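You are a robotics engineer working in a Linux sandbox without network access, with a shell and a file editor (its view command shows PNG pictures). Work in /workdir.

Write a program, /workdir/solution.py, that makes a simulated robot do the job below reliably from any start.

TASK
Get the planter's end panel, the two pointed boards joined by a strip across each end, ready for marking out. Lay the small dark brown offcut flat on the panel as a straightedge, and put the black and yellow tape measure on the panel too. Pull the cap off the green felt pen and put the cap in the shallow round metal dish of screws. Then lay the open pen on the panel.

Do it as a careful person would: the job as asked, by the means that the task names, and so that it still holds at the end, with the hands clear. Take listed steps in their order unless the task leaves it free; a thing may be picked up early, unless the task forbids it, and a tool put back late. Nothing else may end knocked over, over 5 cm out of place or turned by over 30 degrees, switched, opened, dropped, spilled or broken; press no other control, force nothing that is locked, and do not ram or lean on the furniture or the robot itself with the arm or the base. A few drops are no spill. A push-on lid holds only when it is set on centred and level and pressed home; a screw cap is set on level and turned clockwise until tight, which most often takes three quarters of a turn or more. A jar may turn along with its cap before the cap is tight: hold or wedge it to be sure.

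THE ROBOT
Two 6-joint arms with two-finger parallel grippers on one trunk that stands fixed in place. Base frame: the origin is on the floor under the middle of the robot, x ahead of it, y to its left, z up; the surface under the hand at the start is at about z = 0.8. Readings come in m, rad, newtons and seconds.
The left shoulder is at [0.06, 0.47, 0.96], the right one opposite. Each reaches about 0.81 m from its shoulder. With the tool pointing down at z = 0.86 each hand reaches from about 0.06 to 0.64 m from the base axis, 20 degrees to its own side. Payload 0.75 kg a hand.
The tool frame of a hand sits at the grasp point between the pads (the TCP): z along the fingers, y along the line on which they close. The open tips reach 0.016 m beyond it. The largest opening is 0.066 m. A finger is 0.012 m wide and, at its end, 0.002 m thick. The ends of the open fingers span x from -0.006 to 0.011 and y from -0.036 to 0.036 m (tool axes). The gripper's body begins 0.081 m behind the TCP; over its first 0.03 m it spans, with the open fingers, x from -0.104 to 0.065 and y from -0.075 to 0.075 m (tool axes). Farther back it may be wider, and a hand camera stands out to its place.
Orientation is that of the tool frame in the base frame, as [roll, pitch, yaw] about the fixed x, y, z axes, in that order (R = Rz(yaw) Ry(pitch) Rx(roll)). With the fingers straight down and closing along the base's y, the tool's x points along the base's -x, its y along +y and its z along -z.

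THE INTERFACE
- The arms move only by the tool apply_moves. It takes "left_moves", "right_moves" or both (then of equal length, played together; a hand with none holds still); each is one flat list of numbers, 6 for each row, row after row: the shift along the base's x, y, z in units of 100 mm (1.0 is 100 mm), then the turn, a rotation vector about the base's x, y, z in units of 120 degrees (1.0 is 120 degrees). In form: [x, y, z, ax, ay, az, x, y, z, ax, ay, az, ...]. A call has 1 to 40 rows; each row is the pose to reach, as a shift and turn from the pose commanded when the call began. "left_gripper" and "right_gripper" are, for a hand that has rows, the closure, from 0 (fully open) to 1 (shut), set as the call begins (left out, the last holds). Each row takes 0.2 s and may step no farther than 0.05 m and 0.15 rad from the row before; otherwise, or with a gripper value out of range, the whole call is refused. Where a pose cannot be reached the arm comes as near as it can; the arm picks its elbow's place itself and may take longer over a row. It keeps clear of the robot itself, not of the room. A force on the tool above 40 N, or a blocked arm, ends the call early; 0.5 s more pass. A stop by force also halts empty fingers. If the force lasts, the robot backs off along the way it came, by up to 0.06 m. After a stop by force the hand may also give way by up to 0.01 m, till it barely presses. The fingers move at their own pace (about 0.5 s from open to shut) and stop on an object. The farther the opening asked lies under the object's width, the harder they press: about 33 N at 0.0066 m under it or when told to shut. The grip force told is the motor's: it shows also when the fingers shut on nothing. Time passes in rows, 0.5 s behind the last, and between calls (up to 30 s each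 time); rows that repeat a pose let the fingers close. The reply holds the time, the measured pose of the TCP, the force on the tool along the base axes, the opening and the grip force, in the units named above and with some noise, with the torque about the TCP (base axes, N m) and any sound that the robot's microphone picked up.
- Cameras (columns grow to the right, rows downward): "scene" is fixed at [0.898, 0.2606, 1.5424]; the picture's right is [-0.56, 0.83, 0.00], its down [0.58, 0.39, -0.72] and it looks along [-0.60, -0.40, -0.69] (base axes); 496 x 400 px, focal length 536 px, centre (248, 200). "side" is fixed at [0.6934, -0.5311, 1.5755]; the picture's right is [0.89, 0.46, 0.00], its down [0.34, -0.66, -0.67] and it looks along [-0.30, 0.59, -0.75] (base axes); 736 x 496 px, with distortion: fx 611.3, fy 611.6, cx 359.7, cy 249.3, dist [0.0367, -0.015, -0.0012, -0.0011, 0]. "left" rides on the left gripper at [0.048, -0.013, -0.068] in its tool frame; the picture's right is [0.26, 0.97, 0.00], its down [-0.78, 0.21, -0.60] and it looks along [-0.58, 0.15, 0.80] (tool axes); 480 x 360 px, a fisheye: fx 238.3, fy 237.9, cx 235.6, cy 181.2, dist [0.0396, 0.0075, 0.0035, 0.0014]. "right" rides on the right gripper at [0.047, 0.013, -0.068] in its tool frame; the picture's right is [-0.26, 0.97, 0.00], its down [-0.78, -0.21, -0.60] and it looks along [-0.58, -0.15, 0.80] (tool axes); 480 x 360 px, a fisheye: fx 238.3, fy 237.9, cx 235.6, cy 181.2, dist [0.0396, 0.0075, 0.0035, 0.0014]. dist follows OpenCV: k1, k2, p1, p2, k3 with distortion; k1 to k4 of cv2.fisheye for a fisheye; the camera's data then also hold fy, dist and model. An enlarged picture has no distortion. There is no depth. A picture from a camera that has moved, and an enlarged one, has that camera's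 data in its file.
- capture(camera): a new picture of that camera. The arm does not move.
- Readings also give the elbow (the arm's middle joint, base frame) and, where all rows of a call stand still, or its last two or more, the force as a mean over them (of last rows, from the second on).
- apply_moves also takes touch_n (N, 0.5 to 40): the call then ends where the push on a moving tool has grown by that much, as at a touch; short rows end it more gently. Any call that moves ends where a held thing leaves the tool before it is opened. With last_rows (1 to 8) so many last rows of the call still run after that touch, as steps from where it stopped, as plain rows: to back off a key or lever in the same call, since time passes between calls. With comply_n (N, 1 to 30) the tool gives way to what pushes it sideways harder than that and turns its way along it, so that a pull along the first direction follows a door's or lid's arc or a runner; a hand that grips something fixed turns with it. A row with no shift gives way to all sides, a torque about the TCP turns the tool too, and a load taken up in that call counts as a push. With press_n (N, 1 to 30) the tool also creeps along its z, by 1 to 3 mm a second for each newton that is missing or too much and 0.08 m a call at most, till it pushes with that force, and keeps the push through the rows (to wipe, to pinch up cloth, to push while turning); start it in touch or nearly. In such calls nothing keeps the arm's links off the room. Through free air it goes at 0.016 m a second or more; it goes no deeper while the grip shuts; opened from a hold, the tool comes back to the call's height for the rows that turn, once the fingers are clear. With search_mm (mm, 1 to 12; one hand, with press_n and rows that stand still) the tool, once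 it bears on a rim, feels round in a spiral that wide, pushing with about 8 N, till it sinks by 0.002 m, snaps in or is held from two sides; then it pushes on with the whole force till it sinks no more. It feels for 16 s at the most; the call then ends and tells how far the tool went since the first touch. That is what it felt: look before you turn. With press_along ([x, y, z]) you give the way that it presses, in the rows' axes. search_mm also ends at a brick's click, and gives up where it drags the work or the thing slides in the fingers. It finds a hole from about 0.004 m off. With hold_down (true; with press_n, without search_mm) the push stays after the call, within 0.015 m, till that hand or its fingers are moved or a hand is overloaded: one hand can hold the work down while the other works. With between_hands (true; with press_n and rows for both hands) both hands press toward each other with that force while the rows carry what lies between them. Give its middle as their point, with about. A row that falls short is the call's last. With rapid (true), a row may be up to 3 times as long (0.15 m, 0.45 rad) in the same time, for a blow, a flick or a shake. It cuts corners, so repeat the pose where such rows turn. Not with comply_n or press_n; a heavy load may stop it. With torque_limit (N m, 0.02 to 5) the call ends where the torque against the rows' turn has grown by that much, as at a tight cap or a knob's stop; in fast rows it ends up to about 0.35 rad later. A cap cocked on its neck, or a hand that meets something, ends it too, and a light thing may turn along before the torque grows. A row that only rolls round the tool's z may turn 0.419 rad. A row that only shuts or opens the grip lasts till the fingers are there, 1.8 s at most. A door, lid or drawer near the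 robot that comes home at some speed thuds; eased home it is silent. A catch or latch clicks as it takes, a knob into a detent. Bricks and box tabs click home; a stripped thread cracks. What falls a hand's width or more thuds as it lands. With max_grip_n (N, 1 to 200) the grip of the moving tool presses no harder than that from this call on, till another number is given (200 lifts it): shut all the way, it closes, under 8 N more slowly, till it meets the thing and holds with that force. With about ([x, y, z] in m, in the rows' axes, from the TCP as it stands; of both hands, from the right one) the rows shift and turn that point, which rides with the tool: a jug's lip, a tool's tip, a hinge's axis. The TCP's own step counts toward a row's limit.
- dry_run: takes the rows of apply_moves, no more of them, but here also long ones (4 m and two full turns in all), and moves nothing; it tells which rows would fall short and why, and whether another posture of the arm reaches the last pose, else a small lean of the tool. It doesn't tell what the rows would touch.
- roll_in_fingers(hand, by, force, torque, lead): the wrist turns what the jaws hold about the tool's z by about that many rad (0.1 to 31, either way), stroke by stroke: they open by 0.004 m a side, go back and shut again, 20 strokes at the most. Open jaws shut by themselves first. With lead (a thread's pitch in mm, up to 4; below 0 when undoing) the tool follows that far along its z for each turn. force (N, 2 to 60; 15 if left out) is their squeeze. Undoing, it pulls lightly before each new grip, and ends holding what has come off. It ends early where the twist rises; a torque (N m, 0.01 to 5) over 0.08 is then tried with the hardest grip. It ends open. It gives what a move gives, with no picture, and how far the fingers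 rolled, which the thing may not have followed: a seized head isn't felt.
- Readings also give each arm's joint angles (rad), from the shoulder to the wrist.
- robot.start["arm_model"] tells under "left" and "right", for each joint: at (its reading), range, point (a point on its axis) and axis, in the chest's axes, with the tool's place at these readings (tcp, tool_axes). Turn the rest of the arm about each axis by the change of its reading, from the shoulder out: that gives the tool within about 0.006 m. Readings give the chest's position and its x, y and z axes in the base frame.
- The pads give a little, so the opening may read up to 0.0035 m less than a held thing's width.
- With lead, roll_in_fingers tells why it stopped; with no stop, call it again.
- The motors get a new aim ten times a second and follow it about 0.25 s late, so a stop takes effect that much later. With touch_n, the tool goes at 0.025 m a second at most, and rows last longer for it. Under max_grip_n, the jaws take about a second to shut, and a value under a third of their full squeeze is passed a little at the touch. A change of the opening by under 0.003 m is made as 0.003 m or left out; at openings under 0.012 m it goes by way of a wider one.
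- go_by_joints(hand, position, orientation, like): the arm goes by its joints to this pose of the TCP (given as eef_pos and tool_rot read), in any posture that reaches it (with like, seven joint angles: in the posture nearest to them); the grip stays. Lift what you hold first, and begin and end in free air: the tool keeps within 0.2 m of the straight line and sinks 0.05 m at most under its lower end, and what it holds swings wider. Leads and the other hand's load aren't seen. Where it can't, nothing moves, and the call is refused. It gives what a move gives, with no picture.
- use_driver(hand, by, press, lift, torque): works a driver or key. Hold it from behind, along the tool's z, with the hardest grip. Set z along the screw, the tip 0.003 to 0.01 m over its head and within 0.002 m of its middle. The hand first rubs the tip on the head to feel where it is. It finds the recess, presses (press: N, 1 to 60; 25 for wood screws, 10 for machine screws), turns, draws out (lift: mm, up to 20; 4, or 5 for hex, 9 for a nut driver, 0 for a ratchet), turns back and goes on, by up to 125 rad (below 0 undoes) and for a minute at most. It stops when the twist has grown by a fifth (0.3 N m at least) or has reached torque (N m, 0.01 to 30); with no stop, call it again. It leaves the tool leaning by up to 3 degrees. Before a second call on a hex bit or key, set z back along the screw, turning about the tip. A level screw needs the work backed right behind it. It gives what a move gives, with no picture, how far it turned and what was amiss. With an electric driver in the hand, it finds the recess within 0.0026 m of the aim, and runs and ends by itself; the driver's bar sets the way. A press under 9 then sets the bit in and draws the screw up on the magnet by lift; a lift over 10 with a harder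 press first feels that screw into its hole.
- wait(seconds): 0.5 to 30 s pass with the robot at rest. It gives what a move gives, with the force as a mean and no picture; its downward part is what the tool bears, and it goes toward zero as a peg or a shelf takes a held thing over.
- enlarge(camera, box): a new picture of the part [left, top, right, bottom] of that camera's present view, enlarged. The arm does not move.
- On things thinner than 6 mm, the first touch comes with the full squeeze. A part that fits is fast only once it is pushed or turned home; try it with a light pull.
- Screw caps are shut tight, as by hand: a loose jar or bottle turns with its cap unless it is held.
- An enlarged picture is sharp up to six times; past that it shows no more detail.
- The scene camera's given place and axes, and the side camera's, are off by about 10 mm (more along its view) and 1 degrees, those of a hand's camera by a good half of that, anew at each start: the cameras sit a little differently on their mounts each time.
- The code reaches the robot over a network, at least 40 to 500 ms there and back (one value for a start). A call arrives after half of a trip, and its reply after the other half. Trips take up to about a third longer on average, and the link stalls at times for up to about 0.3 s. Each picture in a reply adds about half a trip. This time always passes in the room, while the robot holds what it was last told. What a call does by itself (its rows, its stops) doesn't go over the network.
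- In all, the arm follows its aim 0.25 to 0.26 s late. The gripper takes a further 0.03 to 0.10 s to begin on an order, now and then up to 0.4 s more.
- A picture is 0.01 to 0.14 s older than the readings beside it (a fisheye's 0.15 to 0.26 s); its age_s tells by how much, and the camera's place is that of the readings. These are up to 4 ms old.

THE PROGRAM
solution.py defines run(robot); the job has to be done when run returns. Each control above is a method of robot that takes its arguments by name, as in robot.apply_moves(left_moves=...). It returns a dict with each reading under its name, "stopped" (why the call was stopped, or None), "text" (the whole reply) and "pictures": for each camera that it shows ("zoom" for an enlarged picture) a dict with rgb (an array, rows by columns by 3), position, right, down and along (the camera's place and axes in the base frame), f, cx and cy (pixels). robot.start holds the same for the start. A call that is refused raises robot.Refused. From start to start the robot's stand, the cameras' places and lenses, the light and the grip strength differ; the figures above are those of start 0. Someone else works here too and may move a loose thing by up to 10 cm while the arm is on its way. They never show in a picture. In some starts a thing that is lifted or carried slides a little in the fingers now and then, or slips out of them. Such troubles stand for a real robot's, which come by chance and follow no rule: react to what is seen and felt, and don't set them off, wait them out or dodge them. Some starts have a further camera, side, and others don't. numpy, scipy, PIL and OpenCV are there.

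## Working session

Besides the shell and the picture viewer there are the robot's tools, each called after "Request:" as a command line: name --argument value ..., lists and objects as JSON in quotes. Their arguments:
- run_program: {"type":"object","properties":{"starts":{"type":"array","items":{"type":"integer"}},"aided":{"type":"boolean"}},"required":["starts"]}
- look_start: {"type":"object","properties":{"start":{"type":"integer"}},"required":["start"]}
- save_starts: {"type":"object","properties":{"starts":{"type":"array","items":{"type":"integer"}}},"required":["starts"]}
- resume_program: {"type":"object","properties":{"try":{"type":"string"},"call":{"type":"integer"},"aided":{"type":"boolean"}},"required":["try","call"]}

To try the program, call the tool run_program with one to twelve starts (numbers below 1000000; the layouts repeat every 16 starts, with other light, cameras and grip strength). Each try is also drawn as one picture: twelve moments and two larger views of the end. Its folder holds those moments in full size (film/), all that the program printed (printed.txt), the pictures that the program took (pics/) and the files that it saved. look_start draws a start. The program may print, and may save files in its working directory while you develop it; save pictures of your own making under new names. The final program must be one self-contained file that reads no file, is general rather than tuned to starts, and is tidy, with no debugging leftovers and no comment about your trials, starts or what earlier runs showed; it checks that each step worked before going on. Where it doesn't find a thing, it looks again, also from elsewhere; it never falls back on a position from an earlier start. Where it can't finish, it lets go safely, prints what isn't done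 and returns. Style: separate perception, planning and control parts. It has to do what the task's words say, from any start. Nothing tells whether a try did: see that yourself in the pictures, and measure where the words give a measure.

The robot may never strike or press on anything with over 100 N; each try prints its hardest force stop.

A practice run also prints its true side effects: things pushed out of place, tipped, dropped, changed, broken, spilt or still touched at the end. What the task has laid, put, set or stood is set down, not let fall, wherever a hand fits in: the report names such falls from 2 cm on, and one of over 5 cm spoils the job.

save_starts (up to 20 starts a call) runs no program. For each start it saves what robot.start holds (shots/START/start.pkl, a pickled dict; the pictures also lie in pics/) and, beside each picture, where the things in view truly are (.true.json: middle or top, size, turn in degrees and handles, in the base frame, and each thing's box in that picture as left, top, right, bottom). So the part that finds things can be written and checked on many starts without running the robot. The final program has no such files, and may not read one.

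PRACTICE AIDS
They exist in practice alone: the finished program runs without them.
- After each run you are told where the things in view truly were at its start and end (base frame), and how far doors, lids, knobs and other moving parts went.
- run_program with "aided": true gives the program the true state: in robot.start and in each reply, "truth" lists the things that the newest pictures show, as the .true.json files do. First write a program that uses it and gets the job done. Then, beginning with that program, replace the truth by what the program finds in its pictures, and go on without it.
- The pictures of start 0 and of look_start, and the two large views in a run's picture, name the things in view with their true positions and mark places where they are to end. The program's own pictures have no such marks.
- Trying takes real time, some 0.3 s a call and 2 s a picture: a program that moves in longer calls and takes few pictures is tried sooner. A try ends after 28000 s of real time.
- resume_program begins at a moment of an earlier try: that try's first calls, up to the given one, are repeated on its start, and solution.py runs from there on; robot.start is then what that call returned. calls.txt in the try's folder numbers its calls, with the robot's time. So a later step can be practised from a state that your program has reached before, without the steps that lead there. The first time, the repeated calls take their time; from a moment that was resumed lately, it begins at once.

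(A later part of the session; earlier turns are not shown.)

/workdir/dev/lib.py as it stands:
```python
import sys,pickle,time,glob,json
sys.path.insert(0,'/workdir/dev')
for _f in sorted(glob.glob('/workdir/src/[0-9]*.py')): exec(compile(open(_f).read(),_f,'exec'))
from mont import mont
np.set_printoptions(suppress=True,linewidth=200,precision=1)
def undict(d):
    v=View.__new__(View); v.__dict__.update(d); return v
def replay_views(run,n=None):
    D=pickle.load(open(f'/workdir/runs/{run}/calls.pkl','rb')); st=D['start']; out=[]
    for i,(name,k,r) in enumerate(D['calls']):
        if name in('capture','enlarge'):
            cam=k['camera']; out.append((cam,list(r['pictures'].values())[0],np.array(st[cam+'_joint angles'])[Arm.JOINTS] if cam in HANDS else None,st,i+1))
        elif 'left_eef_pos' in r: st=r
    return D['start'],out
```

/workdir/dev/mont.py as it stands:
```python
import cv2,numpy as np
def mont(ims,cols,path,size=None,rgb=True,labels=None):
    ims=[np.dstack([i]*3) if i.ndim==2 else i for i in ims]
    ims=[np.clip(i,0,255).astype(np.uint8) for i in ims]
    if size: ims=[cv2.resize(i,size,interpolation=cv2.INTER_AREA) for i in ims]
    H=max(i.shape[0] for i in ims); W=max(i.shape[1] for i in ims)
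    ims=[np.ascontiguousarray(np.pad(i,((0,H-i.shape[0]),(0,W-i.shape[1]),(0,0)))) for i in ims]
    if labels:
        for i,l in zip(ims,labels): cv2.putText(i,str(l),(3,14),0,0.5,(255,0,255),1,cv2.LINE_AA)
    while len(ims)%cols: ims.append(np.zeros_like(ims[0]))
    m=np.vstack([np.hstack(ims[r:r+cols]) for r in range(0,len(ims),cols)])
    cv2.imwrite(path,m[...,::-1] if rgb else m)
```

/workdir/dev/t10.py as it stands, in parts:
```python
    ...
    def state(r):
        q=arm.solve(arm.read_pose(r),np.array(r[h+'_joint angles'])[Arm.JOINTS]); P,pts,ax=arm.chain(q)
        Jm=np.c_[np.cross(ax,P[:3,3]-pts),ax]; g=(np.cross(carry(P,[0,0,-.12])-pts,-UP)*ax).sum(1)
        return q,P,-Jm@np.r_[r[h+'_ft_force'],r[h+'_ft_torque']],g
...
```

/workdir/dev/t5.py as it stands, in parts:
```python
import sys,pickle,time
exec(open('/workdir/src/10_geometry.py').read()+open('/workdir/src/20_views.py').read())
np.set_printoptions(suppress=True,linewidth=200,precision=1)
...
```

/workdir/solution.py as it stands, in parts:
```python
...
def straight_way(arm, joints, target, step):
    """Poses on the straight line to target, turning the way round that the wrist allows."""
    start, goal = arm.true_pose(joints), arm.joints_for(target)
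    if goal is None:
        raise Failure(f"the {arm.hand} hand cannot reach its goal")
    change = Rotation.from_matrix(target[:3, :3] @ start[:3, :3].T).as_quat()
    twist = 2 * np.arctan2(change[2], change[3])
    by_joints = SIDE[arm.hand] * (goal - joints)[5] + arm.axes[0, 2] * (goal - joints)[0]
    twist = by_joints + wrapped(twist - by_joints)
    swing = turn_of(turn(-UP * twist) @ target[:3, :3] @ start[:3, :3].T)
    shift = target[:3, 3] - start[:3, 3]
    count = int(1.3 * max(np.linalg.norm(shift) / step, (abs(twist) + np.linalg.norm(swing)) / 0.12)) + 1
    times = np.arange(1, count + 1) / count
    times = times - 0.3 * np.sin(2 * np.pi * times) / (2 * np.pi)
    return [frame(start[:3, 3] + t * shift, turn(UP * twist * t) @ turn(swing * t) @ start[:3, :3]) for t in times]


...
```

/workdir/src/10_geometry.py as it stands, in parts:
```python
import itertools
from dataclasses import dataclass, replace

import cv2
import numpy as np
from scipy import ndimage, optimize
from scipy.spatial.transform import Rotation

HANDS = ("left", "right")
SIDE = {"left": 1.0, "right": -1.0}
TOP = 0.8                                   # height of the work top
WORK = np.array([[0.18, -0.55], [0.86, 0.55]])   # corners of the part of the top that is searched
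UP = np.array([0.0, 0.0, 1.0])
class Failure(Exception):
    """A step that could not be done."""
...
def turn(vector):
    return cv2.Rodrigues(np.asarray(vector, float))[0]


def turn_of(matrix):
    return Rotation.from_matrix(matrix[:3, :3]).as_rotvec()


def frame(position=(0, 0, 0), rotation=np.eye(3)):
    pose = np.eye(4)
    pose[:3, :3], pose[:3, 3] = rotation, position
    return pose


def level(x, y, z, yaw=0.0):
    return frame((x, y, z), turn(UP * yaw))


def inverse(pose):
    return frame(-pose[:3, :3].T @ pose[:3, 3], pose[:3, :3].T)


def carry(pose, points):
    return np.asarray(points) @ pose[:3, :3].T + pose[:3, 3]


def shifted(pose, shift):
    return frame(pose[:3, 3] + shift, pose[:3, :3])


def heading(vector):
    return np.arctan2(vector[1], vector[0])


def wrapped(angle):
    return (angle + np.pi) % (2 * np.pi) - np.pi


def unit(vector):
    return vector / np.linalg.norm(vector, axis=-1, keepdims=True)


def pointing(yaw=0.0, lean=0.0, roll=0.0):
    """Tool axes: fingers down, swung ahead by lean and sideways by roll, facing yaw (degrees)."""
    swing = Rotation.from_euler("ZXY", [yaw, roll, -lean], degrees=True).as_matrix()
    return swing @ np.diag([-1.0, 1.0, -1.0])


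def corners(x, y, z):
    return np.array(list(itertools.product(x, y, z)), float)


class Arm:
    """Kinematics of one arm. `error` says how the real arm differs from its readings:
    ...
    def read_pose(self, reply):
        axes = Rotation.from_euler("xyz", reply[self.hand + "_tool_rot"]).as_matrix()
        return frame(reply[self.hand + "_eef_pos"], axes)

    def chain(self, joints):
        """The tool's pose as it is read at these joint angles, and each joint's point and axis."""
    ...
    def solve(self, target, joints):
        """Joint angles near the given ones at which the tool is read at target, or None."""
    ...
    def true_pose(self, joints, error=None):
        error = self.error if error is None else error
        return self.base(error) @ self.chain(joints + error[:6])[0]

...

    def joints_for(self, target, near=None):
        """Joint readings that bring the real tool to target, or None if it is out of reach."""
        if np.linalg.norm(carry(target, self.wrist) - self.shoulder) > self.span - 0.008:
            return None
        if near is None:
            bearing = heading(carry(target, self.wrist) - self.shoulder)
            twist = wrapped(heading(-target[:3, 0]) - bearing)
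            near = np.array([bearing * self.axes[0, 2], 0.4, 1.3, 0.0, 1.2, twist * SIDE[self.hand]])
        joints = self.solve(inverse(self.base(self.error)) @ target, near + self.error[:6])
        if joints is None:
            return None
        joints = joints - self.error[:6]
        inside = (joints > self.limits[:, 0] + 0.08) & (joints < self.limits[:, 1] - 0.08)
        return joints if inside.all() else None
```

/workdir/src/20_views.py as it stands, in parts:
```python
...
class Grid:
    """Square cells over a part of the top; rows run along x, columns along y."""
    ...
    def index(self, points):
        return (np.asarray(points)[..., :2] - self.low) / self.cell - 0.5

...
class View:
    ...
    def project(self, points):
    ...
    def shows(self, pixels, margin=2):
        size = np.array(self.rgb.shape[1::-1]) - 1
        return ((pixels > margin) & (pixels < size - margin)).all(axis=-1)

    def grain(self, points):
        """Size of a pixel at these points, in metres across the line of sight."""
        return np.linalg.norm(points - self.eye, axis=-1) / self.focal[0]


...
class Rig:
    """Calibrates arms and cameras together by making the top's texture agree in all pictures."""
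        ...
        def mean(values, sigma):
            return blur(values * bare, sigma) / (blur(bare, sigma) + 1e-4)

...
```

```bash
cd /workdir/dev; cat > t12.py <<'E'
from lib import *
np.set_printoptions(precision=2)
for run in sys.argv[1:]:
  L=pickle.load(open(f'/workdir/runs/{run}/lag.pkl','rb')); st=L[0][1]
  for h in HANDS:
    arm=Arm(st,h); Q=[];C=[];G=[];F=[]
    for c,r in L:
        q=arm.solve(arm.read_pose(r),np.array(r[h+'_joint angles'])[Arm.JOINTS]); Q.append(q); C.append(arm.solve(c[h],q)); P,pts,ax=arm.chain(q)
        G.append((np.cross(carry(P,[0,0,-.12])-pts,-UP)*ax).sum(1))
    Q,C,G=np.degrees(Q),np.degrees(C),np.array(G); print(run,h)
    dC=np.diff(C,axis=0); small=np.abs(dC).max(1)<8
    for j in range(6):
        def sim(x):
            out=[];y=C[0,j]
            for c,g in zip(C[:,j],G[:,j]):
                b=abs(x[0]+x[2]*abs(g)); u=c-x[1]*g; y=np.clip(y,u-b,u+b); out.append(y)
            return np.diff(np.array(out)-Q[:,j])
        f=optimize.least_squares(lambda x:np.r_[sim(x)[small],x[1:]*0.02],[0.5,0,0]); r=sim(f.x)
        print('  ',j,f.x,'small rms',r[small].std().round(2),'of',(dC-np.diff(Q,axis=0))[small,j].std().round(2),'big',r[~small].std().round(2),'of',(dC-np.diff(Q,axis=0))[~small,j].std().round(2),'g',G[:,j].min().round(2),G[:,j].max().round(2))
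    if h=='left' and run==sys.argv[1]:
        for i in range(1,40): print(np.round(dC[i-1,:3],2),np.round((C-Q)[i],2),np.round(G[i,1:3],2))
E
python t12.py 007_start1 007_start2
```

```text
007_start1 left
   0 [0.17 0.   0.  ] small rms 0.17 of 0.28 big 0.42 of 0.41 g 0.0 0.0
   1 [0.69 0.24 0.72] small rms 0.2 of 0.71 big 0.7 of 1.16 g 0.22 0.53
   2 [ 0.11 -5.21  1.32] small rms 0.24 of 0.61 big 0.59 of 0.83 g 0.27 0.32
   3 [0.15 4.63 2.49] small rms 0.15 of 0.21 big 0.59 of 0.59 g -0.02 0.02
   4 [ 0.24 10.32 -0.54] small rms 0.23 of 0.37 big 0.75 of 0.79 g -0.0 0.04
   5 [0.21 0.   0.02] small rms 0.24 of 0.35 big 0.65 of 0.69 g -0.0 0.0
[69.55 -1.77 16.43] [-0.41 -0.03  0.32  0.88 -1.87 -0.81] [0.35 0.28]
[ 0.98  1.44 -4.17] [-0.29  0.06  0.3   0.98 -1.39 -0.58] [0.36 0.29]
[-0.34  0.17 -0.25] [-0.65  0.09  0.21  1.07 -1.5  -0.98] [0.36 0.29]
[ 0.69  1.54 -1.63] [-0.22 -0.03  0.27  0.97 -1.4  -0.52] [0.37 0.29]
[11.93 -3.35  5.99] [-0.47 -1.1   0.51  1.26 -0.58 -1.44] [0.35 0.28]
[ 0.51 -0.33  1.54] [-0.27 -1.17  0.51  1.01 -0.75 -0.97] [0.35 0.28]
[-1.34  1.44  1.06] [-0.85  0.32  0.58  1.12 -0.73 -1.55] [0.35 0.28]
[ 2.24 -2.03  3.41] [-0.49 -1.34  0.74  0.94 -1.12 -1.14] [0.34 0.27]
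[-25.26 -21.75  14.85] [-0.34  0.14  0.08  0.53 -0.06 -1.04] [0.25 0.3 ]
[-6.07 -3.41  0.02] [ 0.41 -0.06  0.06  0.14 -0.22  0.  ] [0.23 0.31]
[0.56 1.32 0.66] [ 0.54  1.31  0.07  0.16 -0.5  -0.22] [0.23 0.31]
[-0.35  1.26  1.53] [ 0.26  1.76 -0.11  0.16 -0.52 -0.3 ] [0.23 0.3 ]
[ 30.83  29.9  -38.15] [-0.6   0.24 -0.96  1.46  0.16 -1.44] [0.41 0.31]
[ 1.08  0.81 -3.41] [-0.51  0.24 -0.83  1.36  0.18 -1.19] [0.41 0.32]
[-0.59  0.6  -0.01] [-0.91  0.19 -0.62  1.53 -0.39 -1.57] [0.42 0.31]
[-0.11  1.36 -3.55] [-0.76  0.36 -0.59  1.52 -0.19 -1.35] [0.43 0.32]
[-21.23   1.58  -0.74] [-0.26  0.73 -1.23  0.85  0.3  -0.44] [0.42 0.31]
[-0.77  0.66  2.91] [-0.23  0.6  -0.06  0.88 -0.04 -0.58] [0.42 0.31]
[ 0.1  -0.92  1.76] [-0.1  -0.33  0.1   0.81 -0.35 -0.43] [0.42 0.3 ]
[-1.12  0.87  2.05] [-0.35  0.53  0.06  0.91 -0.25 -0.65] [0.42 0.3 ]
[ 0.  0. -0.] [-0.32  0.49 -0.07  0.91 -0.19 -0.62] [0.42 0.3 ]
[ 27.96 -27.33  26.29] [ 0.21 -0.9   0.73  0.55 -0.93 -0.23] [0.3  0.31]
[-3.64 -1.2   2.47] [-0.7  -0.83  0.54  1.18 -1.19 -1.31] [0.29 0.31]
[ 1.18 -0.88  1.23] [-0.52 -0.98  0.84  1.37 -1.13 -1.35] [0.28 0.31]
[-1.47  2.03  1.47] [-0.76  1.02  0.52  1.48 -1.24 -1.58] [0.28 0.31]
[ -6.41  38.31 -54.31] [-0.61  0.77 -0.4   0.99 -0.32 -1.1 ] [0.48 0.32]
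[-1.54  0.27 -3.78] [-0.67  0.62 -0.69  0.98  0.03 -1.18] [0.49 0.32]
[-0.03  0.31 -0.24] [-0.55  0.52 -0.56  0.91 -0.14 -0.94] [0.49 0.32]
[ 1.55  4.94 -7.72] [-0.37  0.66 -1.28  0.67  0.58 -0.64] [0.51 0.32]
[ -3.65 -44.67  67.56] [-0.26 -1.1   0.89  0.67 -0.97 -0.47] [0.3  0.32]
[-2.43 -3.4  -1.96] [-0.5  -1.02 -0.49  1.11 -0.14 -1.18] [0.28 0.32]
[0.69 1.22 0.48] [-0.36  0.22  0.01  1.42 -0.55 -1.41] [0.29 0.32]
[-1.6   3.59 -1.84] [-1.04  0.68 -0.41  1.99 -0.72 -2.27] [0.3  0.32]
[-1.69  2.8  -5.68] [-0.03  1.07 -0.75  0.18  0.26 -0.39] [0.29 0.3 ]
[-0.53 -1.82  5.96] [-0.13 -0.6   0.5   0.33 -0.53 -0.52] [0.28 0.29]
[-1.79  0.59  1.  ] [-0.3   0.03  0.59  0.34 -0.57 -0.79] [0.28 0.29]
[ 0.92 -6.68  0.93] [ 0.05 -0.62  0.14 -0.05  0.55 -0.21] [0.26 0.3 ]
[ 25.31  17.68 -13.74] [ 0.19  0.84 -0.31  0.71 -0.59 -0.11] [0.34 0.3 ]
[-0.31 -1.66  3.59] [-0.1  -0.92  0.92  0.7  -1.23 -0.31] [0.33 0.29]
007_start1 right
   0 [0.16 0.   0.  ] small rms 0.16 of 0.25 big 0.45 of 0.42 g 0.0 0.0
   1 [ 0.22 -6.77  2.35] small rms 0.18 of 0.72 big 0.65 of 1.29 g 0.22 0.53
   2 [-0.46 10.92  3.33] small rms 0.23 of 0.61 big 0.77 of 1.25 g 0.27 0.33
   3 [0.09 4.54 6.35] small rms 0.14 of 0.19 big 0.58 of 0.56 g -0.03 0.02
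   4 [0.18 6.08 3.6 ] small rms 0.21 of 0.37 big 1.0 of 1.15 g -0.0 0.04
   5 [0.13 0.01 0.16] small rms 0.25 of 0.3 big 0.78 of 0.76 g -0.0 0.0
007_start2 left
   0 [0.17 0.   0.  ] small rms 0.13 of 0.24 big 0.34 of 0.34 g 0.0 0.0
   1 [ 0.3  -3.95  1.5 ] small rms 0.18 of 0.62 big 0.52 of 1.07 g 0.22 0.53
   2 [-0.24  9.16  2.33] small rms 0.19 of 0.54 big 0.52 of 0.88 g 0.27 0.32
   3 [0.13 7.43 1.24] small rms 0.14 of 0.19 big 0.66 of 0.66 g -0.02 0.02
   4 [0.22 0.95 0.51] small rms 0.17 of 0.33 big 0.66 of 0.74 g -0.0 0.04
   5 [0.19 0.   0.08] small rms 0.21 of 0.3 big 0.76 of 0.76 g -0.0 0.0
007_start2 right
   0 [0.15 0.   0.  ] small rms 0.12 of 0.23 big 0.35 of 0.36 g 0.0 0.0
   1 [ 0.34 -4.83  1.54] small rms 0.22 of 0.64 big 0.64 of 0.99 g 0.22 0.53
   2 [ 0.82  3.9  -1.02] small rms 0.2 of 0.62 big 0.59 of 1.01 g 0.27 0.33
   3 [ 0.08 -0.05  0.31] small rms 0.11 of 0.13 big 0.49 of 0.48 g -0.02 0.02
   4 [ 0.28 11.08 -1.48] small rms 0.17 of 0.36 big 0.83 of 0.98 g -0.0 0.04
   5 [ 0.18 -0.   -0.01] small rms 0.17 of 0.28 big 0.64 of 0.64 g -0.0 0.0
```

```bash
cd /workdir/dev; cat > t13.py <<'E'
from lib import *
st,V=replay_views('006_start13')
a=Arm(st,'left'); print(a.span,a.wrist*1000,a.shoulder*1000,np.degrees(a.limits).tolist(), a.points*1000)
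ims=[(f'{c}{i}',p['rgb']) for c,p,j,s,i in V[14:] ]
print([ (n,i.shape[:2]) for n,i in ims])
z=[(n,i) for n,i in ims if i.shape[:2]!=(496,736)]
mont([i for n,i in z],7,'/tmp/a.png',size=(280,210),labels=[n for n,i in z])
r=pickle.load(open('/workdir/runs/006_start13/calls.pkl','rb'))['start']['truth']
for t in r: print(t)
E
python t13.py | cut -c1-900
```

```text
0.6059020181174369 [  -0.     0.  -199.7] [ 59.9 470.2 960. ] [[-175.00021824019274, 175.00021824019274], [-103.99986122537625, 69.99997270451807], [2.000195662801704, 178.00022525549772], [-175.00021824019274, 175.00021824019274], [-105.00024553567467, 125.99972168501448], [-175.00021824019274, 175.00021824019274]] [[  59.9  470.2  912. ]
 [  59.9  470.2  960. ]
 [ 114.3  524.8 1256. ]
 [ 252.1  663.1 1212.6]
 [ 321.   732.3 1190.9]
 [ 318.1  729.5 1086.2]]
[('left46', (360, 480)), ('left50', (360, 480)), ('left53', (360, 480)), ('scene57', (400, 496)), ('side58', (499, 736)), ('left60', (360, 480)), ('side61', (496, 736)), ('scene66', (400, 496)), ('side67', (499, 736)), ('left69', (360, 480)), ('side70', (496, 736)), ('left79', (360, 480)), ('side80', (496, 736)), ('right88', (360, 480)), ('right92', (360, 480)), ('right95', (360, 480)), ('scene99', (400, 496)), ('side100', (499, 736)), ('right102', (360, 480)), ('side103', (496, 736)), ('side108', (496, 736)), ('right116', (360, 480)), ('side117', (496, 736)), ('left125', (360, 480)), ('scene126', (400, 496)), ('side127', (499, 736)), ('left131', (360, 480)), ('left134', (360, 480)), ('scene136', (400, 496)), ('side137', (499, 736)), ('left139', (360, 480)), ('side140', (496, 736)), ('side143', (496, 736)), ('side149', (496, 736)), ('scene150', (400, 496)), ('side151', (499, 736)), ('lef
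{'name': 'dark offcut', 'centre': [0.55, 0.15, 0.81], 'size': [0.102, 0.05, 0.021], 'yaw': -90.0, 'tilt': 0, 'foot_top_z': [0.8, 0.821]}
{'name': 'planter end panel', 'centre': [0.57, -0.02, 0.819], 'size': [0.373, 0.179, 0.036], 'yaw': 0.0, 'tilt': 0, 'foot_top_z': [0.8, 0.837]}
{'name': 'tape measure', 'centre': [0.49, -0.2, 0.827], 'size': [0.069, 0.034, 0.054], 'yaw': 0.0, 'tilt': 0, 'foot_top_z': [0.8, 0.854]}
{'name': 'felt pen', 'centre': [0.37, 0.192, 0.804], 'size': [0.009, 0.008, 0.13], 'yaw': -91.0, 'tilt': 90, 'foot_top_z': [0.798, 0.81]}
{'name': 'tape lock', 'centre': [0.528, -0.2, 0.833], 'handles': [[0.531, -0.2, 0.834]], 'moves': 'slides', 'axis': [0.0, 0.0, 1.0], 'now': -0.0, 'shut_open': [0.0, 0.008]}
{'name': 'pen cap', 'centre': [0.311, 0.192, 0.805], 'size': [0.012, 0.01, 0.037], 'yaw': -91.0, 'tilt': 90, 'foot_top_z': [0.797, 0.812]}
```

View /tmp/a.png

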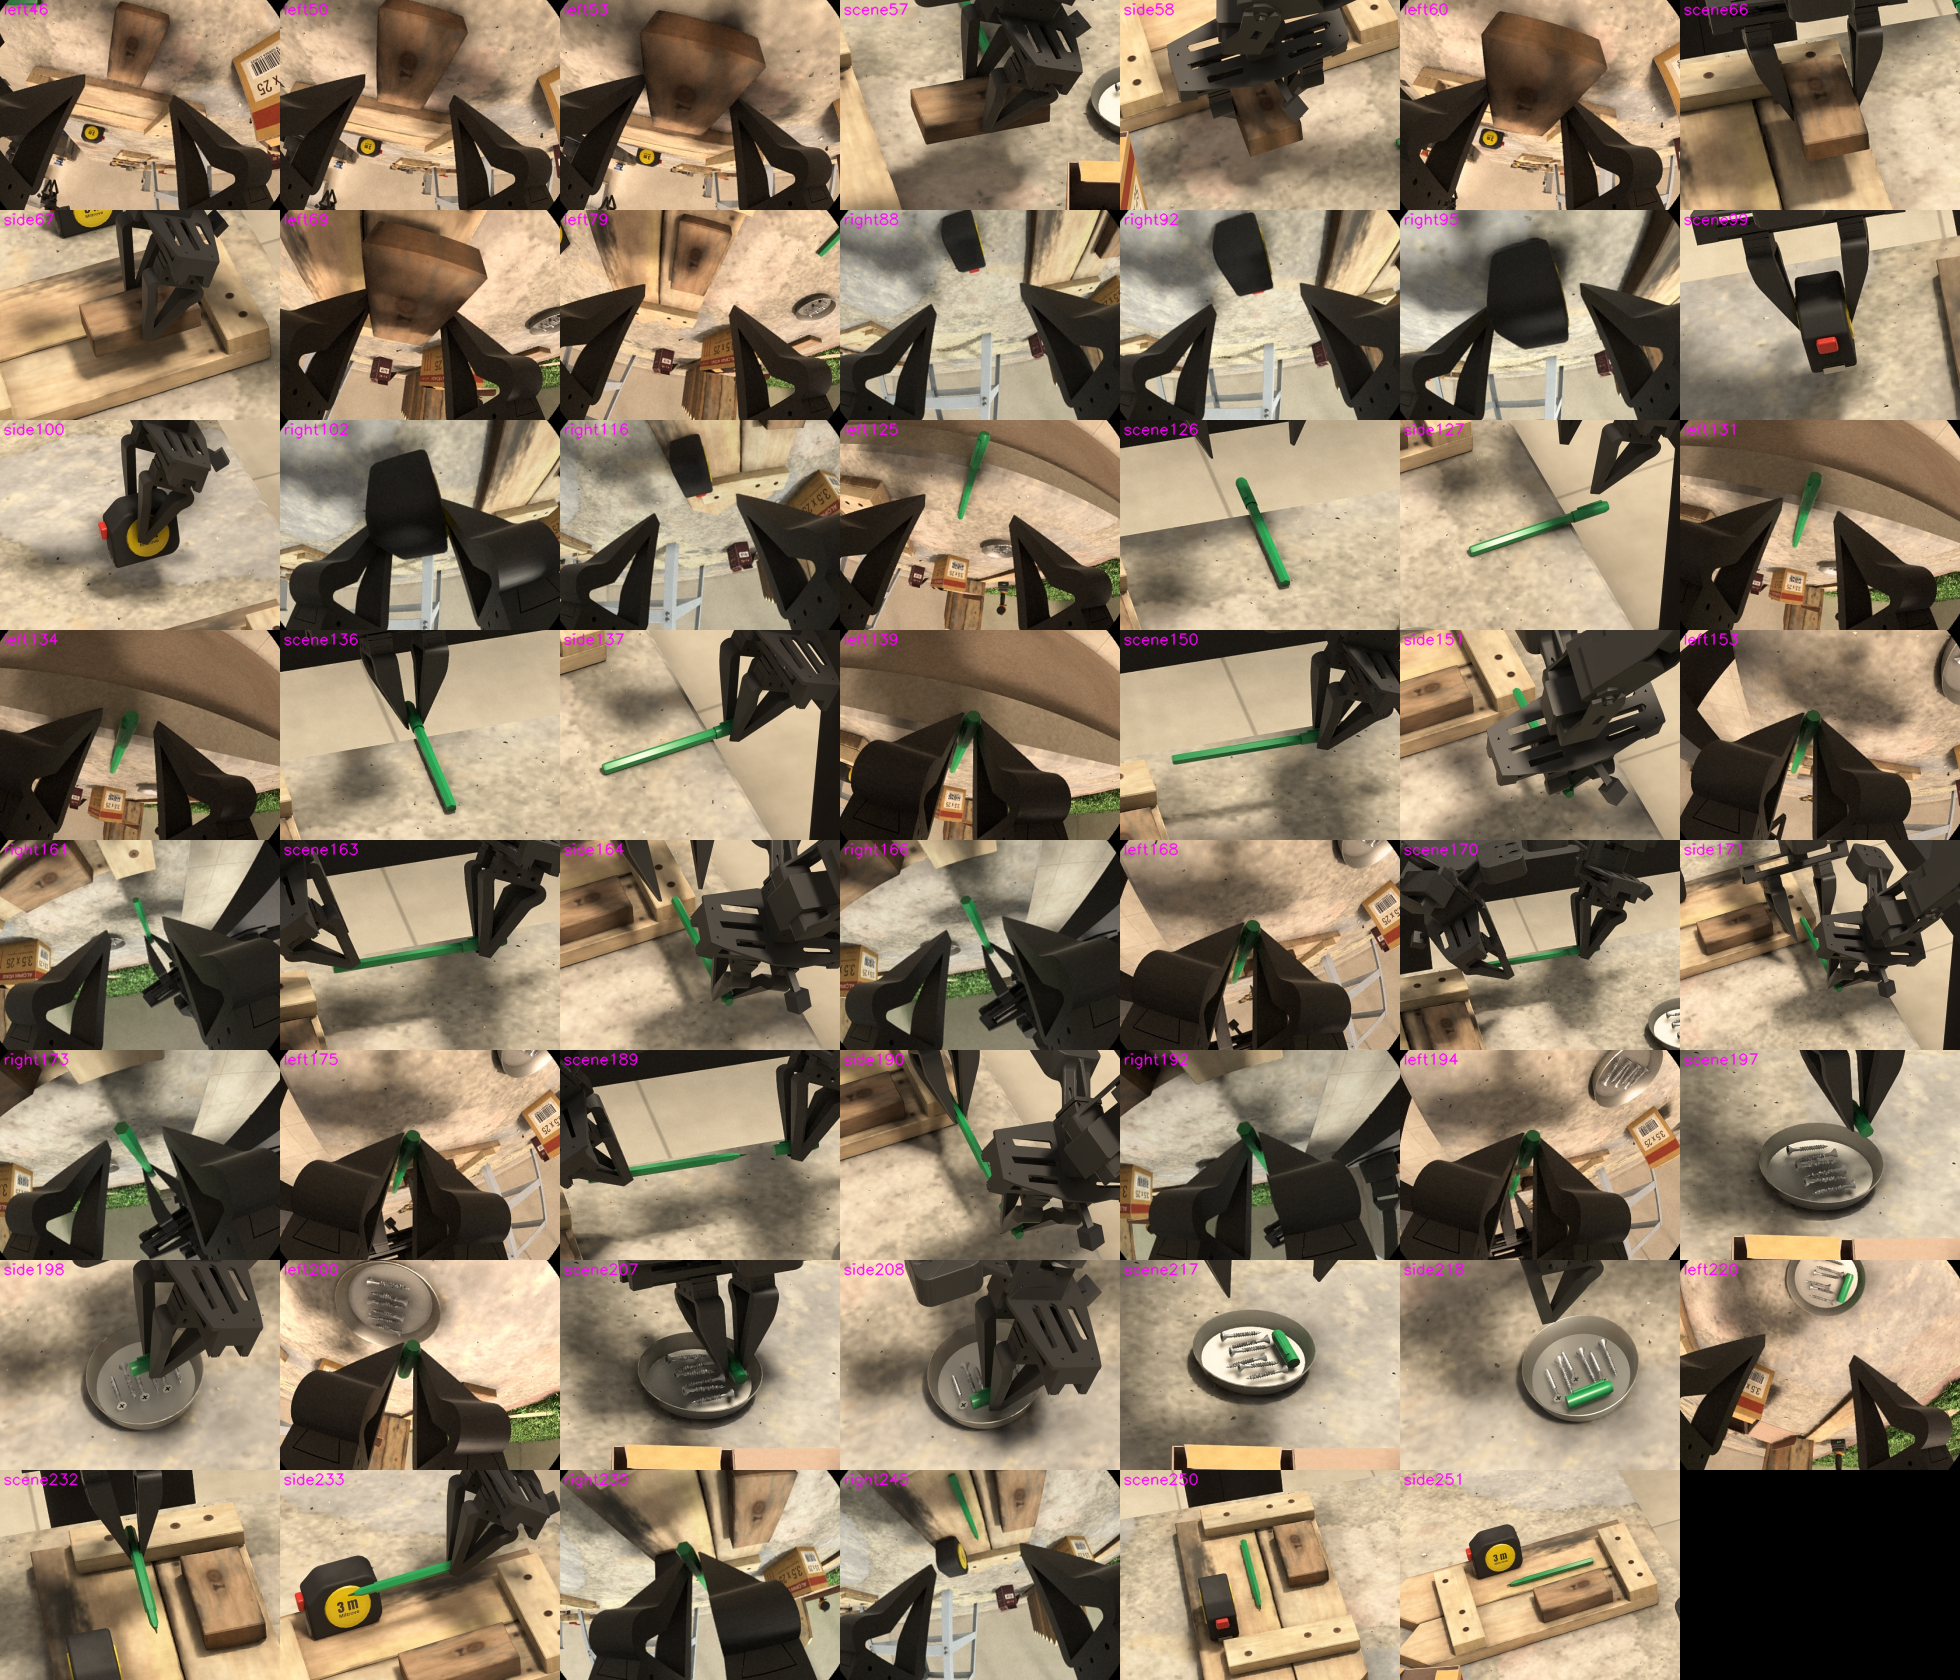

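```bash
cd /workdir; cat > src/15_shapes.py <<'E'
# ======================================================================================
# Shapes of the things and of the hands
# ======================================================================================

def prism(outline, low, high):
    return np.array([(x, y, z) for z in (low, high) for x, y in outline], float)


def ring(radius, count=24):
    angles = 2 * np.pi * np.arange(count) / count
    return radius * np.c_[np.cos(angles), np.sin(angles)]


def rod(*sections):
    """A round part along x, from its sections (x, radius)."""
    return np.array([(x, y, z) for x, radius in sections for y, z in ring(radius, 12)])


def rounded(length, width, radius):
    arc = ring(radius, 16) @ turn(UP * np.pi / 16)[:2, :2]
    return arc + np.sign(arc) * (np.array([length, width]) / 2 - radius)


def filled(part, spacing):
    """Points along all lines between the corners of a convex part."""
    return np.concatenate([np.linspace(a, b, int(np.linalg.norm(b - a) / spacing) + 2)
                           for a, b in itertools.combinations(part, 2)])


@dataclass(frozen=True, eq=False)
class Shape:
    """A kind of thing as convex parts, with x along its length and z up."""
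    colour: str
    parts: tuple
    width: float = 0.0          # between the fingers
    bite: float = 0.0           # how far below its middle the fingertips go
    spot: float = 0.0           # where along its length it is held
    ends_differ: bool = False

    @cached_property
    def points(self):
        return np.concatenate(self.parts)

    @cached_property
    def rest(self):
        """Height of its origin over what it lies on."""
        return -self.points[:, 2].min()

    @cached_property
    def underside(self):
        low, high = self.points.min(axis=0), self.points.max(axis=0)
        return corners(*[np.linspace(low[k], high[k], int((high[k] - low[k]) / 0.008) + 2) for k in (0, 1)], low[2:])


@dataclass(frozen=True, eq=False)
class Thing:
    shape: Shape
    pose: np.ndarray

    @property
    def middle(self):
        return self.pose[:3, 3]

    @property
    def solids(self):
        return [carry(self.pose, part) for part in self.shape.parts]

    def moved(self, pose):
        return Thing(self.shape, pose @ self.pose)


BOARD = 0.019                                        # height of the panel's boards
BAY = np.array([[-0.142, -0.090], [0.062, 0.089]])   # the boards between the two strips, in the panel's axes
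DISH_RADIUS, DISH_HEIGHT, DISH_FLOOR, DISH_FLOOR_RADIUS = 0.045, 0.015, 0.004, 0.036
CAP_AT = -0.0525                                     # the cap's middle on the capped pen
BARREL_AT = 0.006

PANEL = Shape("pale wood", (
    prism([(-0.183, -0.090), (0.148, -0.090), (0.188, -0.042), (0.148, 0.009), (-0.183, 0.009)], 0, BOARD),
    prism([(-0.183, 0.012), (0.142, 0.012), (0.178, 0.049), (0.142, 0.089), (-0.183, 0.089)], 0, BOARD),
    corners((-0.185, -0.142), (-0.056, 0.089), (BOARD, 0.037)),
    corners((0.062, 0.105), (-0.062, 0.088), (BOARD, 0.037))), ends_differ=True)
DISH = Shape("metal", (np.r_[prism(ring(0.039), 0, 0.002), prism(ring(DISH_RADIUS), 0.014, DISH_HEIGHT)],))
OFFCUT = Shape("dark wood", (corners((-0.051, 0.051), (-0.025, 0.025), (-0.0105, 0.0105)),), 0.050, 0.0065)
TAPE_CASE = prism(rounded(0.069, 0.054, 0.013), -0.017, 0.017)
TAPE_STANDING = Shape("black", (TAPE_CASE[:, [0, 2, 1]],), 0.034, 0.008)
TAPE_LYING = Shape("black", (TAPE_CASE,), 0.054, 0.011)
CAP = Shape("green", (rod((-0.0185, 0.0045), (-0.016, 0.0052), (0.0185, 0.0052)),), 0.010, 0.007, -0.003)
BARREL = Shape("green", (rod((-0.065, 0.001), (-0.048, 0.0043), (0.065, 0.0043)),), 0.008, 0.006, 0.0, True)
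PEN = Shape("green", (CAP.points + [CAP_AT, 0, 0], rod((-0.034, 0.0043), (0.071, 0.0043))),
            CAP.width, CAP.bite, CAP_AT + CAP.spot, True)

SHAPES = {"panel": (PANEL,), "dish": (DISH,), "offcut": (OFFCUT,), "tape": (TAPE_STANDING, TAPE_LYING),
          "pen": (PEN,), "cap": (CAP,), "open pen": (BARREL,)}

WIDEST = 0.066


def hand_parts(opening):
    """A hand as convex parts in its tool frame: both fingers, rail, front plate, camera and wrist."""
    finger = np.r_[corners((-0.002, 0.010), (0, 0.002), (0.0137,)), corners((-0.028, 0.028), (0, 0.033), (-0.06,))]
    finger += [0, max(opening, 0) / 2, 0]
    return [finger, finger * [1, -1, 1], corners((-0.036, 0.034), (-0.077, 0.077), (-0.108, -0.06)),
            np.r_[corners((-0.095, -0.03), (-0.025, 0.025), (-0.087,)),
                  corners((-0.112,), (-0.025, 0.025), (-0.118,)), corners((-0.06, -0.03), (-0.025, 0.025), (-0.155,))],
            corners((0.03, 0.065), (-0.026, 0.026), (-0.1, -0.072)),
            corners((-0.035, 0.035), (-0.035, 0.035), (-0.2, -0.108))]


@lru_cache(maxsize=None)
def hand_points(opening):
    parts = hand_parts(opening)
    return np.concatenate([filled(part, 0.004) for part in parts[:2]] + [filled(part, 0.02) for part in parts[2:]])


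E
cat > src/40_planning.py <<'E'
# ======================================================================================
# Planning
# ======================================================================================

HOVER = 0.045               # a hand comes to a grasp or a place from this far above
CLEAR = 0.012               # height kept over everything on the way
PULL = 0.045                # how far the cap is drawn off
TAKE_AT = 0.042             # where the second hand holds the pen
LEANS = (0, 10, 18, 25, 30, 35, 40)
MARGINS = (0.008, 0.004, 0.002)
HOMES = {"offcut": (-0.02, 0.054), "tape": (0.052, -0.060), "open pen": (-0.015, -0.008)}   # from the bay's middle


class Terrain:
    """The height of everything on the top, with each solid widened by a margin."""

    GRID = Grid(WORK[0] - 0.15, WORK[1] + 0.15, 0.001)

    def __init__(self, solids, margin):
        self.height = np.full(self.GRID.shape, TOP, np.float32)
        for solid in sorted(solids, key=lambda solid: solid[:, 2].max()):
            outline = (solid[:, None, :2] + ring(margin, 12)).reshape(-1, 2)
            cells = np.round(self.GRID.index(outline)[:, ::-1]).astype(np.int32)
            cv2.fillConvexPoly(self.height, cv2.convexHull(cells), float(solid[:, 2].max()))

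    def gap(self, points):
        """How far the lowest of these points is over what lies under it."""
        cells = np.clip(np.round(self.GRID.index(points)).astype(int), 0, np.array(self.GRID.shape) - 1)
        return float((points[:, 2] - self.height[cells[:, 0], cells[:, 1]]).min())


@dataclass(frozen=True, eq=False)
class Move:
    """A hand's pose for taking or leaving a thing, and how far its fingers are open there."""
    hand: str
    pose: np.ndarray
    opening: float
    cost: float = 0.0


def strain(arm, pose):
    """How awkward a pose is for an arm: its stretch, and the twist of its wrist."""
    wrist = carry(pose, arm.wrist) - arm.shoulder
    stretch = np.linalg.norm(wrist) / arm.span
    twist = abs(wrapped(heading(-pose[:3, 0]) - heading(wrist)))
    if stretch > 0.955 or twist > 2.8 or np.hypot(*wrist[:2]) < 0.17:
        return np.inf
    return (max(stretch - 0.82, 0) / 0.08) ** 2 + (twist / 1.8) ** 4


def reaches(arm, *poses):
    return all(arm.joints_for(shifted(pose, UP * rise)) is not None for pose in poses for rise in (0, HOVER))


def cheapest(options):
    """What goes with the finite costs among (cost, ...) tuples, the cheapest first."""
    return sorted((option for option in options if option[0] < np.inf), key=lambda option: option[0])


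def gripping(thing, spot, facing, lean):
    """The tool's pose that closes across a thing at a spot along it, facing along it or against it."""
    axes = pointing(np.degrees(heading(thing.pose[:3, 0] * facing)), lean)
    lowest = (hand_parts(0)[0] @ axes[2]).min()
    return frame(carry(thing.pose, [spot, 0, 0]) - UP * (thing.shape.bite + lowest), axes)


def held_in(tool, thing):
    """The thing in the tool's axes once the fingers have squared and centred it."""
    pose = inverse(tool) @ thing.pose
    spot = carry(pose, [thing.shape.spot, 0, 0]) * [1, 0, 1]
    along = unit(pose[:3, 0] * [1, 0, 1])
    across = np.array([0, -np.sign(along[0]), 0])
    return Thing(thing.shape, frame(spot - along * thing.shape.spot, np.c_[along, across, np.cross(along, across)]))


def panel_places(panel, name, shape):
    """Places (cost, pose) that lie wholly on the boards between the strips, square with the panel."""
    away = 1 if panel.pose[0, 0] > 0 else -1
    home = BAY.mean(axis=0) + away * np.array(HOMES[name])
    places = []
    for quarter in range(4):
        outline = carry(level(0, 0, 0, quarter * np.pi / 2), shape.points)[:, :2]
        low, high = BAY[0] - outline.min(axis=0) + 0.01, BAY[1] - outline.max(axis=0) - 0.01
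        for x, y in itertools.product(*[np.linspace(a, b, int((b - a) / 0.012) + 2) for a, b in zip(low, high)]):
            cost = (np.hypot(x - home[0], y - home[1]) / 0.025) ** 2 + 3 * (quarter % 2)
            places.append((cost, panel.pose @ level(x, y, BOARD + shape.rest, quarter * np.pi / 2)))
    return places


def dish_places(dish, screws):
    """Places (cost, pose) for the cap in the dish, the farther from the screws the better."""
    places = []
    for angle, radius, facing in itertools.product(np.radians(np.arange(0, 360, 10)), (0.0235, 0.012, 0), (1, -1)):
        pose = level(*dish.middle, angle) @ level(radius, 0, DISH_FLOOR + CAP.rest, facing * np.pi / 2)
        near = np.abs(carry(inverse(pose), screws)[:, :2]) - [0.0185, 0]
        crowd = np.exp(-(np.linalg.norm(np.maximum(near, 0), axis=1) / 0.008) ** 2).sum()
        places.append((40 * crowd / max(len(screws), 1), pose))
    return places


def plan_place(arm, held, places, solids):
    """The best way for this hand to leave what it holds at one of the places, or None."""
    tools = [(cost, pose, pose @ inverse(held.pose)) for cost, pose in places]
    options = cheapest((cost + strain(arm, tool), pose, tool) for cost, pose, tool in tools)
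    opening = min(held.shape.width + 0.008, WIDEST)
    for number, margin in enumerate(MARGINS):
        terrain = Terrain(solids, margin)
        for cost, pose, tool in options[:400]:
            if terrain.gap(carry(pose, held.shape.underside)) < -0.002:
                continue
            rise = max(-terrain.gap(carry(tool, hand_points(opening))), 0)
            if rise < held.shape.bite and reaches(arm, tool):
                return Move(arm.hand, shifted(tool, UP * rise), opening, cost + 2 * number)
    return None


def plan_grasp(arms, thing, solids, sequel, leans=LEANS, facings=(1, -1)):
    """The best way to take a thing. sequel(arm, held) is the cost of what follows, infinite if it cannot."""
    tools = [(arm, lean, gripping(thing, thing.shape.spot, facing, lean))
             for arm in arms for facing in facings for lean in leans]
    options = cheapest((strain(arm, tool) + (lean / 40) ** 2, arm, tool) for arm, lean, tool in tools)
    options = cheapest((cost + sequel(arm, held_in(tool, thing)), arm, tool) for cost, arm, tool in options)
    for margin, spare in zip(MARGINS, (0.022, 0.014, 0.008)):
        terrain, opening = Terrain(solids, margin), min(thing.shape.width + spare, WIDEST)
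        for cost, arm, tool in options:
            rise = max(-terrain.gap(carry(tool, hand_points(opening))), 0)
            if rise < thing.shape.bite - 0.002 and reaches(arm, tool):
                return Move(arm.hand, shifted(tool, UP * rise), opening, cost)
    return None


def taking(pen):
    """The second hand's pose on the barrel of a pen that is held out."""
    return gripping(Thing(BARREL, pen.pose), TAKE_AT, -1, 35)


def plan_handover(giver, taker, held, near, solids):
    """The pose in which one hand holds the pen out to the other, low and close to `near`, or None."""
    options, steps = [], np.arange(-0.21, 0.22, 0.03)
    towards = heading(taker.shoulder - giver.shoulder)
    for dx, dy, swing, roll in itertools.product(steps, steps, (-0.6, -0.3, 0, 0.3, 0.6), (0, -0.4, 0.4)):
        pen = level(near[0] + dx, near[1] + dy, TOP + 0.042, towards + swing) @ frame(rotation=turn([roll, 0, 0]))
        give = pen @ inverse(held.pose)
        cost = strain(giver, give) + (np.hypot(dx, dy) / 0.05) ** 2 + abs(roll)
        if cost < np.inf:
            take = taking(Thing(PEN, pen))
            options.append((cost + strain(taker, take), pen, give, take))
    terrain, shut, wide = Terrain(solids, 0.01), hand_points(CAP.width), hand_points(0.04)
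    for _, pen, give, take in cheapest(options):
        drawn = shifted(give, -PULL * pen[:3, 0])
        points = [carry(give, shut), carry(take, wide), carry(drawn, shut), carry(pen, PEN.underside)]
        if terrain.gap(np.concatenate(points)) > CLEAR and KDTree(points[0]).query(points[1])[0].min() > 0.03 \
                and reaches(giver, give, drawn) and reaches(taker, take):
            return give
    return None


def plan_viewpoint(arm, point, swing, solids):
    """A pose from which the hand's camera sees a point well, or None."""
    terrain = Terrain(solids, 0.02)
    for lean, distance in itertools.product((0, 10, 20, 30, 40), (0.21, 0.28)):
        axes = pointing(np.degrees(heading(point - arm.shoulder)) + swing, lean)
        pose = frame(point - axes @ (distance * unit(np.array([-0.42, 0, 1])) + arm.camera[:3, 3]), axes)
        if strain(arm, pose) < 3 and terrain.gap(carry(pose, hand_points(WIDEST))) > CLEAR and reaches(arm, pose):
            return pose
    return None


def straight_way(arm, joints, target, step=0.03):
    """Poses on the straight line to target, turning the way round that the wrist allows."""
    start, goal = arm.true_pose(joints), arm.joints_for(target)
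    if goal is None:
        raise Failure(f"the {arm.hand} hand cannot reach its goal")
    change = Rotation.from_matrix(target[:3, :3] @ start[:3, :3].T).as_quat()
    twist = 2 * np.arctan2(change[2], change[3])
    by_joints = SIDE[arm.hand] * (goal - joints)[5] + arm.axes[0, 2] * (goal - joints)[0]
    twist = by_joints + wrapped(twist - by_joints)
    swing = turn_of(turn(-UP * twist) @ target[:3, :3] @ start[:3, :3].T)
    shift = target[:3, 3] - start[:3, 3]
    count = int(1.3 * max(np.linalg.norm(shift) / step, (abs(twist) + np.linalg.norm(swing)) / 0.11)) + 1
    times = np.arange(1, count + 1) / count
    times = times - 0.3 * np.sin(2 * np.pi * times) / (2 * np.pi)
    return [arm.within_reach(frame(start[:3, 3] + t * shift, turn(UP * twist * t) @ turn(swing * t) @ start[:3, :3]))
            for t in times]


def travelling_height(way, points, solids):
    """The least height of the TCP at which these points of the tool clear everything along the way."""
    terrain = Terrain(solids, 0.012)
    return max(pose[2, 3] + CLEAR - terrain.gap(carry(pose, points)) for pose in way)


E
python - <<'E'
import re
p='/workdir/src/10_geometry.py'; s=open(p).read()
s=s.replace("from dataclasses import dataclass, replace\n","from dataclasses import dataclass\nfrom functools import cached_property, lru_cache\n")
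s=s.replace("from scipy.spatial.transform import Rotation","from scipy.spatial import KDTree\nfrom scipy.spatial.transform import Rotation")
s=s.replace('''    def joints_for(self, target, near=None):''','''    def friction(self, joints):
        """For each joint, how far its aim must lead it to move it, and how far it sags under its aim."""
        pose, points, axes = self.chain(joints)
        lever = np.cross(carry(pose, [0, 0, -0.12]) - points[1], -UP) @ axes[1]
        return (np.radians([0.12, 0.28 + 1.2 * abs(lever), 0.4, 0.08, 0.15, 0.12]),
                np.radians([0, -4.2 * lever, 0, 0, 0, 0]))

    def within_reach(self, pose):
        wrist = carry(pose, self.wrist) - self.shoulder
        return shifted(pose, -unit(wrist) * max(np.linalg.norm(wrist) - (self.span - 0.01), 0))

    def joints_for(self, target, near=None):''')
open(p,'w').write(s.rstrip()+"\n\n\n")
E
cat > src/60_motion.py <<'E'
# ======================================================================================
# Control: moving and looking
# ======================================================================================

class Body:
    """The robot, driven in true poses through the calibration."""

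    def __init__(self, robot):
        self.robot, self.state = robot, robot.start
        self.rig = Rig(robot.start)
        self.arms = self.rig.arms
        self.lead = {hand: np.zeros(6) for hand in HANDS}

    def joints(self, hand):
        arm = self.arms[hand]
        rough = np.array(self.state[hand + "_joint angles"])[arm.JOINTS]
        fine = arm.solve(arm.read_pose(self.state), rough)
        return rough if fine is None else fine

    def pose(self, hand):
        return self.arms[hand].true_pose(self.joints(hand))

    def width(self, hand):
        return self.state[hand + "_width"]

    def rest(self, seconds=0.5):
        self.state = self.robot.wait(seconds=seconds)

    def view(self, camera, picture):
        view = self.rig.view(camera, picture, self.joints(camera) if camera in HANDS else None)
        view.posture = {hand: (self.arms[hand], self.joints(hand), self.width(hand)) for hand in HANDS}
        return view

    def look(self, camera):
        if camera in HANDS:
            self.rest(0.7)
        return self.view(camera, self.robot.capture(camera=camera)["pictures"][camera])

    def zooms(self, point, radius):
        """Enlarged pictures of the ball round point from those fixed cameras that have it in view."""
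        views = []
        for camera in self.rig.fixed:
            whole = self.rig.view(camera, self.robot.start["pictures"][camera])
            middle, size = whole.project(point), np.array(whole.rgb.shape[1::-1])
            if whole.shows(middle):
                half = max(radius / whole.grain(point), size[1] / 12)
                box = np.r_[np.maximum(middle - half, 0), np.minimum(middle + half, size)].astype(int).tolist()
                views.append(self.view(camera, self.robot.enlarge(camera=camera, box=box)["pictures"]["zoom"]))
        return views

    def play(self, hand, path, **options):
        """Runs through joint readings, each joint aimed ahead by what friction and weight take from it."""
        arm, lead, last = self.arms[hand], self.lead[hand], self.joints(hand)
        aims = [last + lead + arm.friction(last)[1]]
        for joints in path:
            slack, sag = arm.friction(joints)
            lead, last = np.clip(lead + 12 * (joints - last), -slack, slack), joints
            before, after = arm.chain(aims[-1])[0], arm.chain(joints + lead + sag)[0]
            count = int(max(np.linalg.norm((after - before)[:3, 3]) / 0.045, angle_between(before, after) / 0.135)) + 1
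            aims += list(np.linspace(aims[-1], joints + lead + sag, count + 1)[1:])
        origin, *poses = [arm.chain(aim)[0] for aim in aims + aims[-1:]]
        rows = [np.r_[(pose - origin)[:3, 3] / 0.1, turn_of(pose[:3, :3] @ origin[:3, :3].T) / np.radians(120)]
                for pose in poses]
        self.state = self.robot.apply_moves(**{hand + "_moves": np.ravel(rows).tolist()}, **options)
        if self.state["stopped"]:
            self.lead[hand] = np.zeros(6)
            raise Failure(f"the {hand} hand was stopped: {self.state['stopped']}")
        self.lead[hand] = np.clip(lead + last - self.joints(hand), -slack, slack)

    def move(self, hand, target, step=0.03, within=0.003):
        """Takes the hand straight to target and corrects it until it is within that distance."""
        arm, path = self.arms[hand], [self.joints(hand)]
        for pose in straight_way(arm, path[0], target, step):
            path.append(arm.joints_for(pose, path[-1]))
            if path[-1] is None:
                raise Failure(f"the {hand} hand has no way to its goal")
        for first in range(1, len(path), 18):
            self.play(hand, path[first:first + 18])
        for _ in range(4):
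            pose = self.pose(hand)
            miss = np.linalg.norm((target - pose)[:3, 3])
            if miss > 0.04:
                raise Failure(f"the {hand} hand fell short of its goal")
            if miss < within and angle_between(pose, target) < 8 * within:
                break
            self.play(hand, path[-1:])

    def raise_by(self, hand, rise, step=0.012):
        self.move(hand, self.arms[hand].within_reach(shifted(self.pose(hand), UP * rise)), step, 0.005)

    def lower(self, hand, target, beyond=0.0):
        """Lets the hand down from over target, step by step, until it meets something or is `beyond` past it."""
        arm, floor = self.arms[hand], target[2, 3] - beyond
        if self.pose(hand)[2, 3] > target[2, 3] + 0.024:
            self.move(hand, shifted(target, UP * 0.02), 0.01, 0.004)
        free, stalls = [], 0
        for _ in range(20):
            height = self.pose(hand)[2, 3]
            if height < floor + 0.0008:
                break
            step = min(0.004 if height > target[2, 3] + 0.006 else 0.0025, height - floor)
            joints = arm.joints_for(shifted(target, UP * (height - step - target[2, 3])), self.joints(hand))
            if joints is None:
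                raise Failure(f"the {hand} hand cannot reach down")
            self.play(hand, [joints])
            push = self.state[hand + "_ft_force"][2]
            if height - self.pose(hand)[2, 3] > 0.5 * step:
                free, stalls = free + [push], 0
            else:
                stalls += 1
            if stalls and push > np.median(free[-4:] or [8.0]) + 4 or stalls == 4 or push > 22:
                break
        return self.pose(hand)[2, 3] - target[2, 3]

    def grip(self, hand, opening):
        self.play(hand, [self.joints(hand)], **{hand + "_gripper": float(np.clip(1 - opening / WIDEST, 0, 1))})
        return self.width(hand)


E
python - <<'E'
p='/workdir/src/10_geometry.py'; s=open(p).read()
s=s.replace('''def frame(position''','''def angle_between(first, second):
    return np.linalg.norm(turn_of(second[:3, :3] @ first[:3, :3].T))


def frame(position''',1)
open(p,'w').write(s)
E
```

```text
(no output)
```

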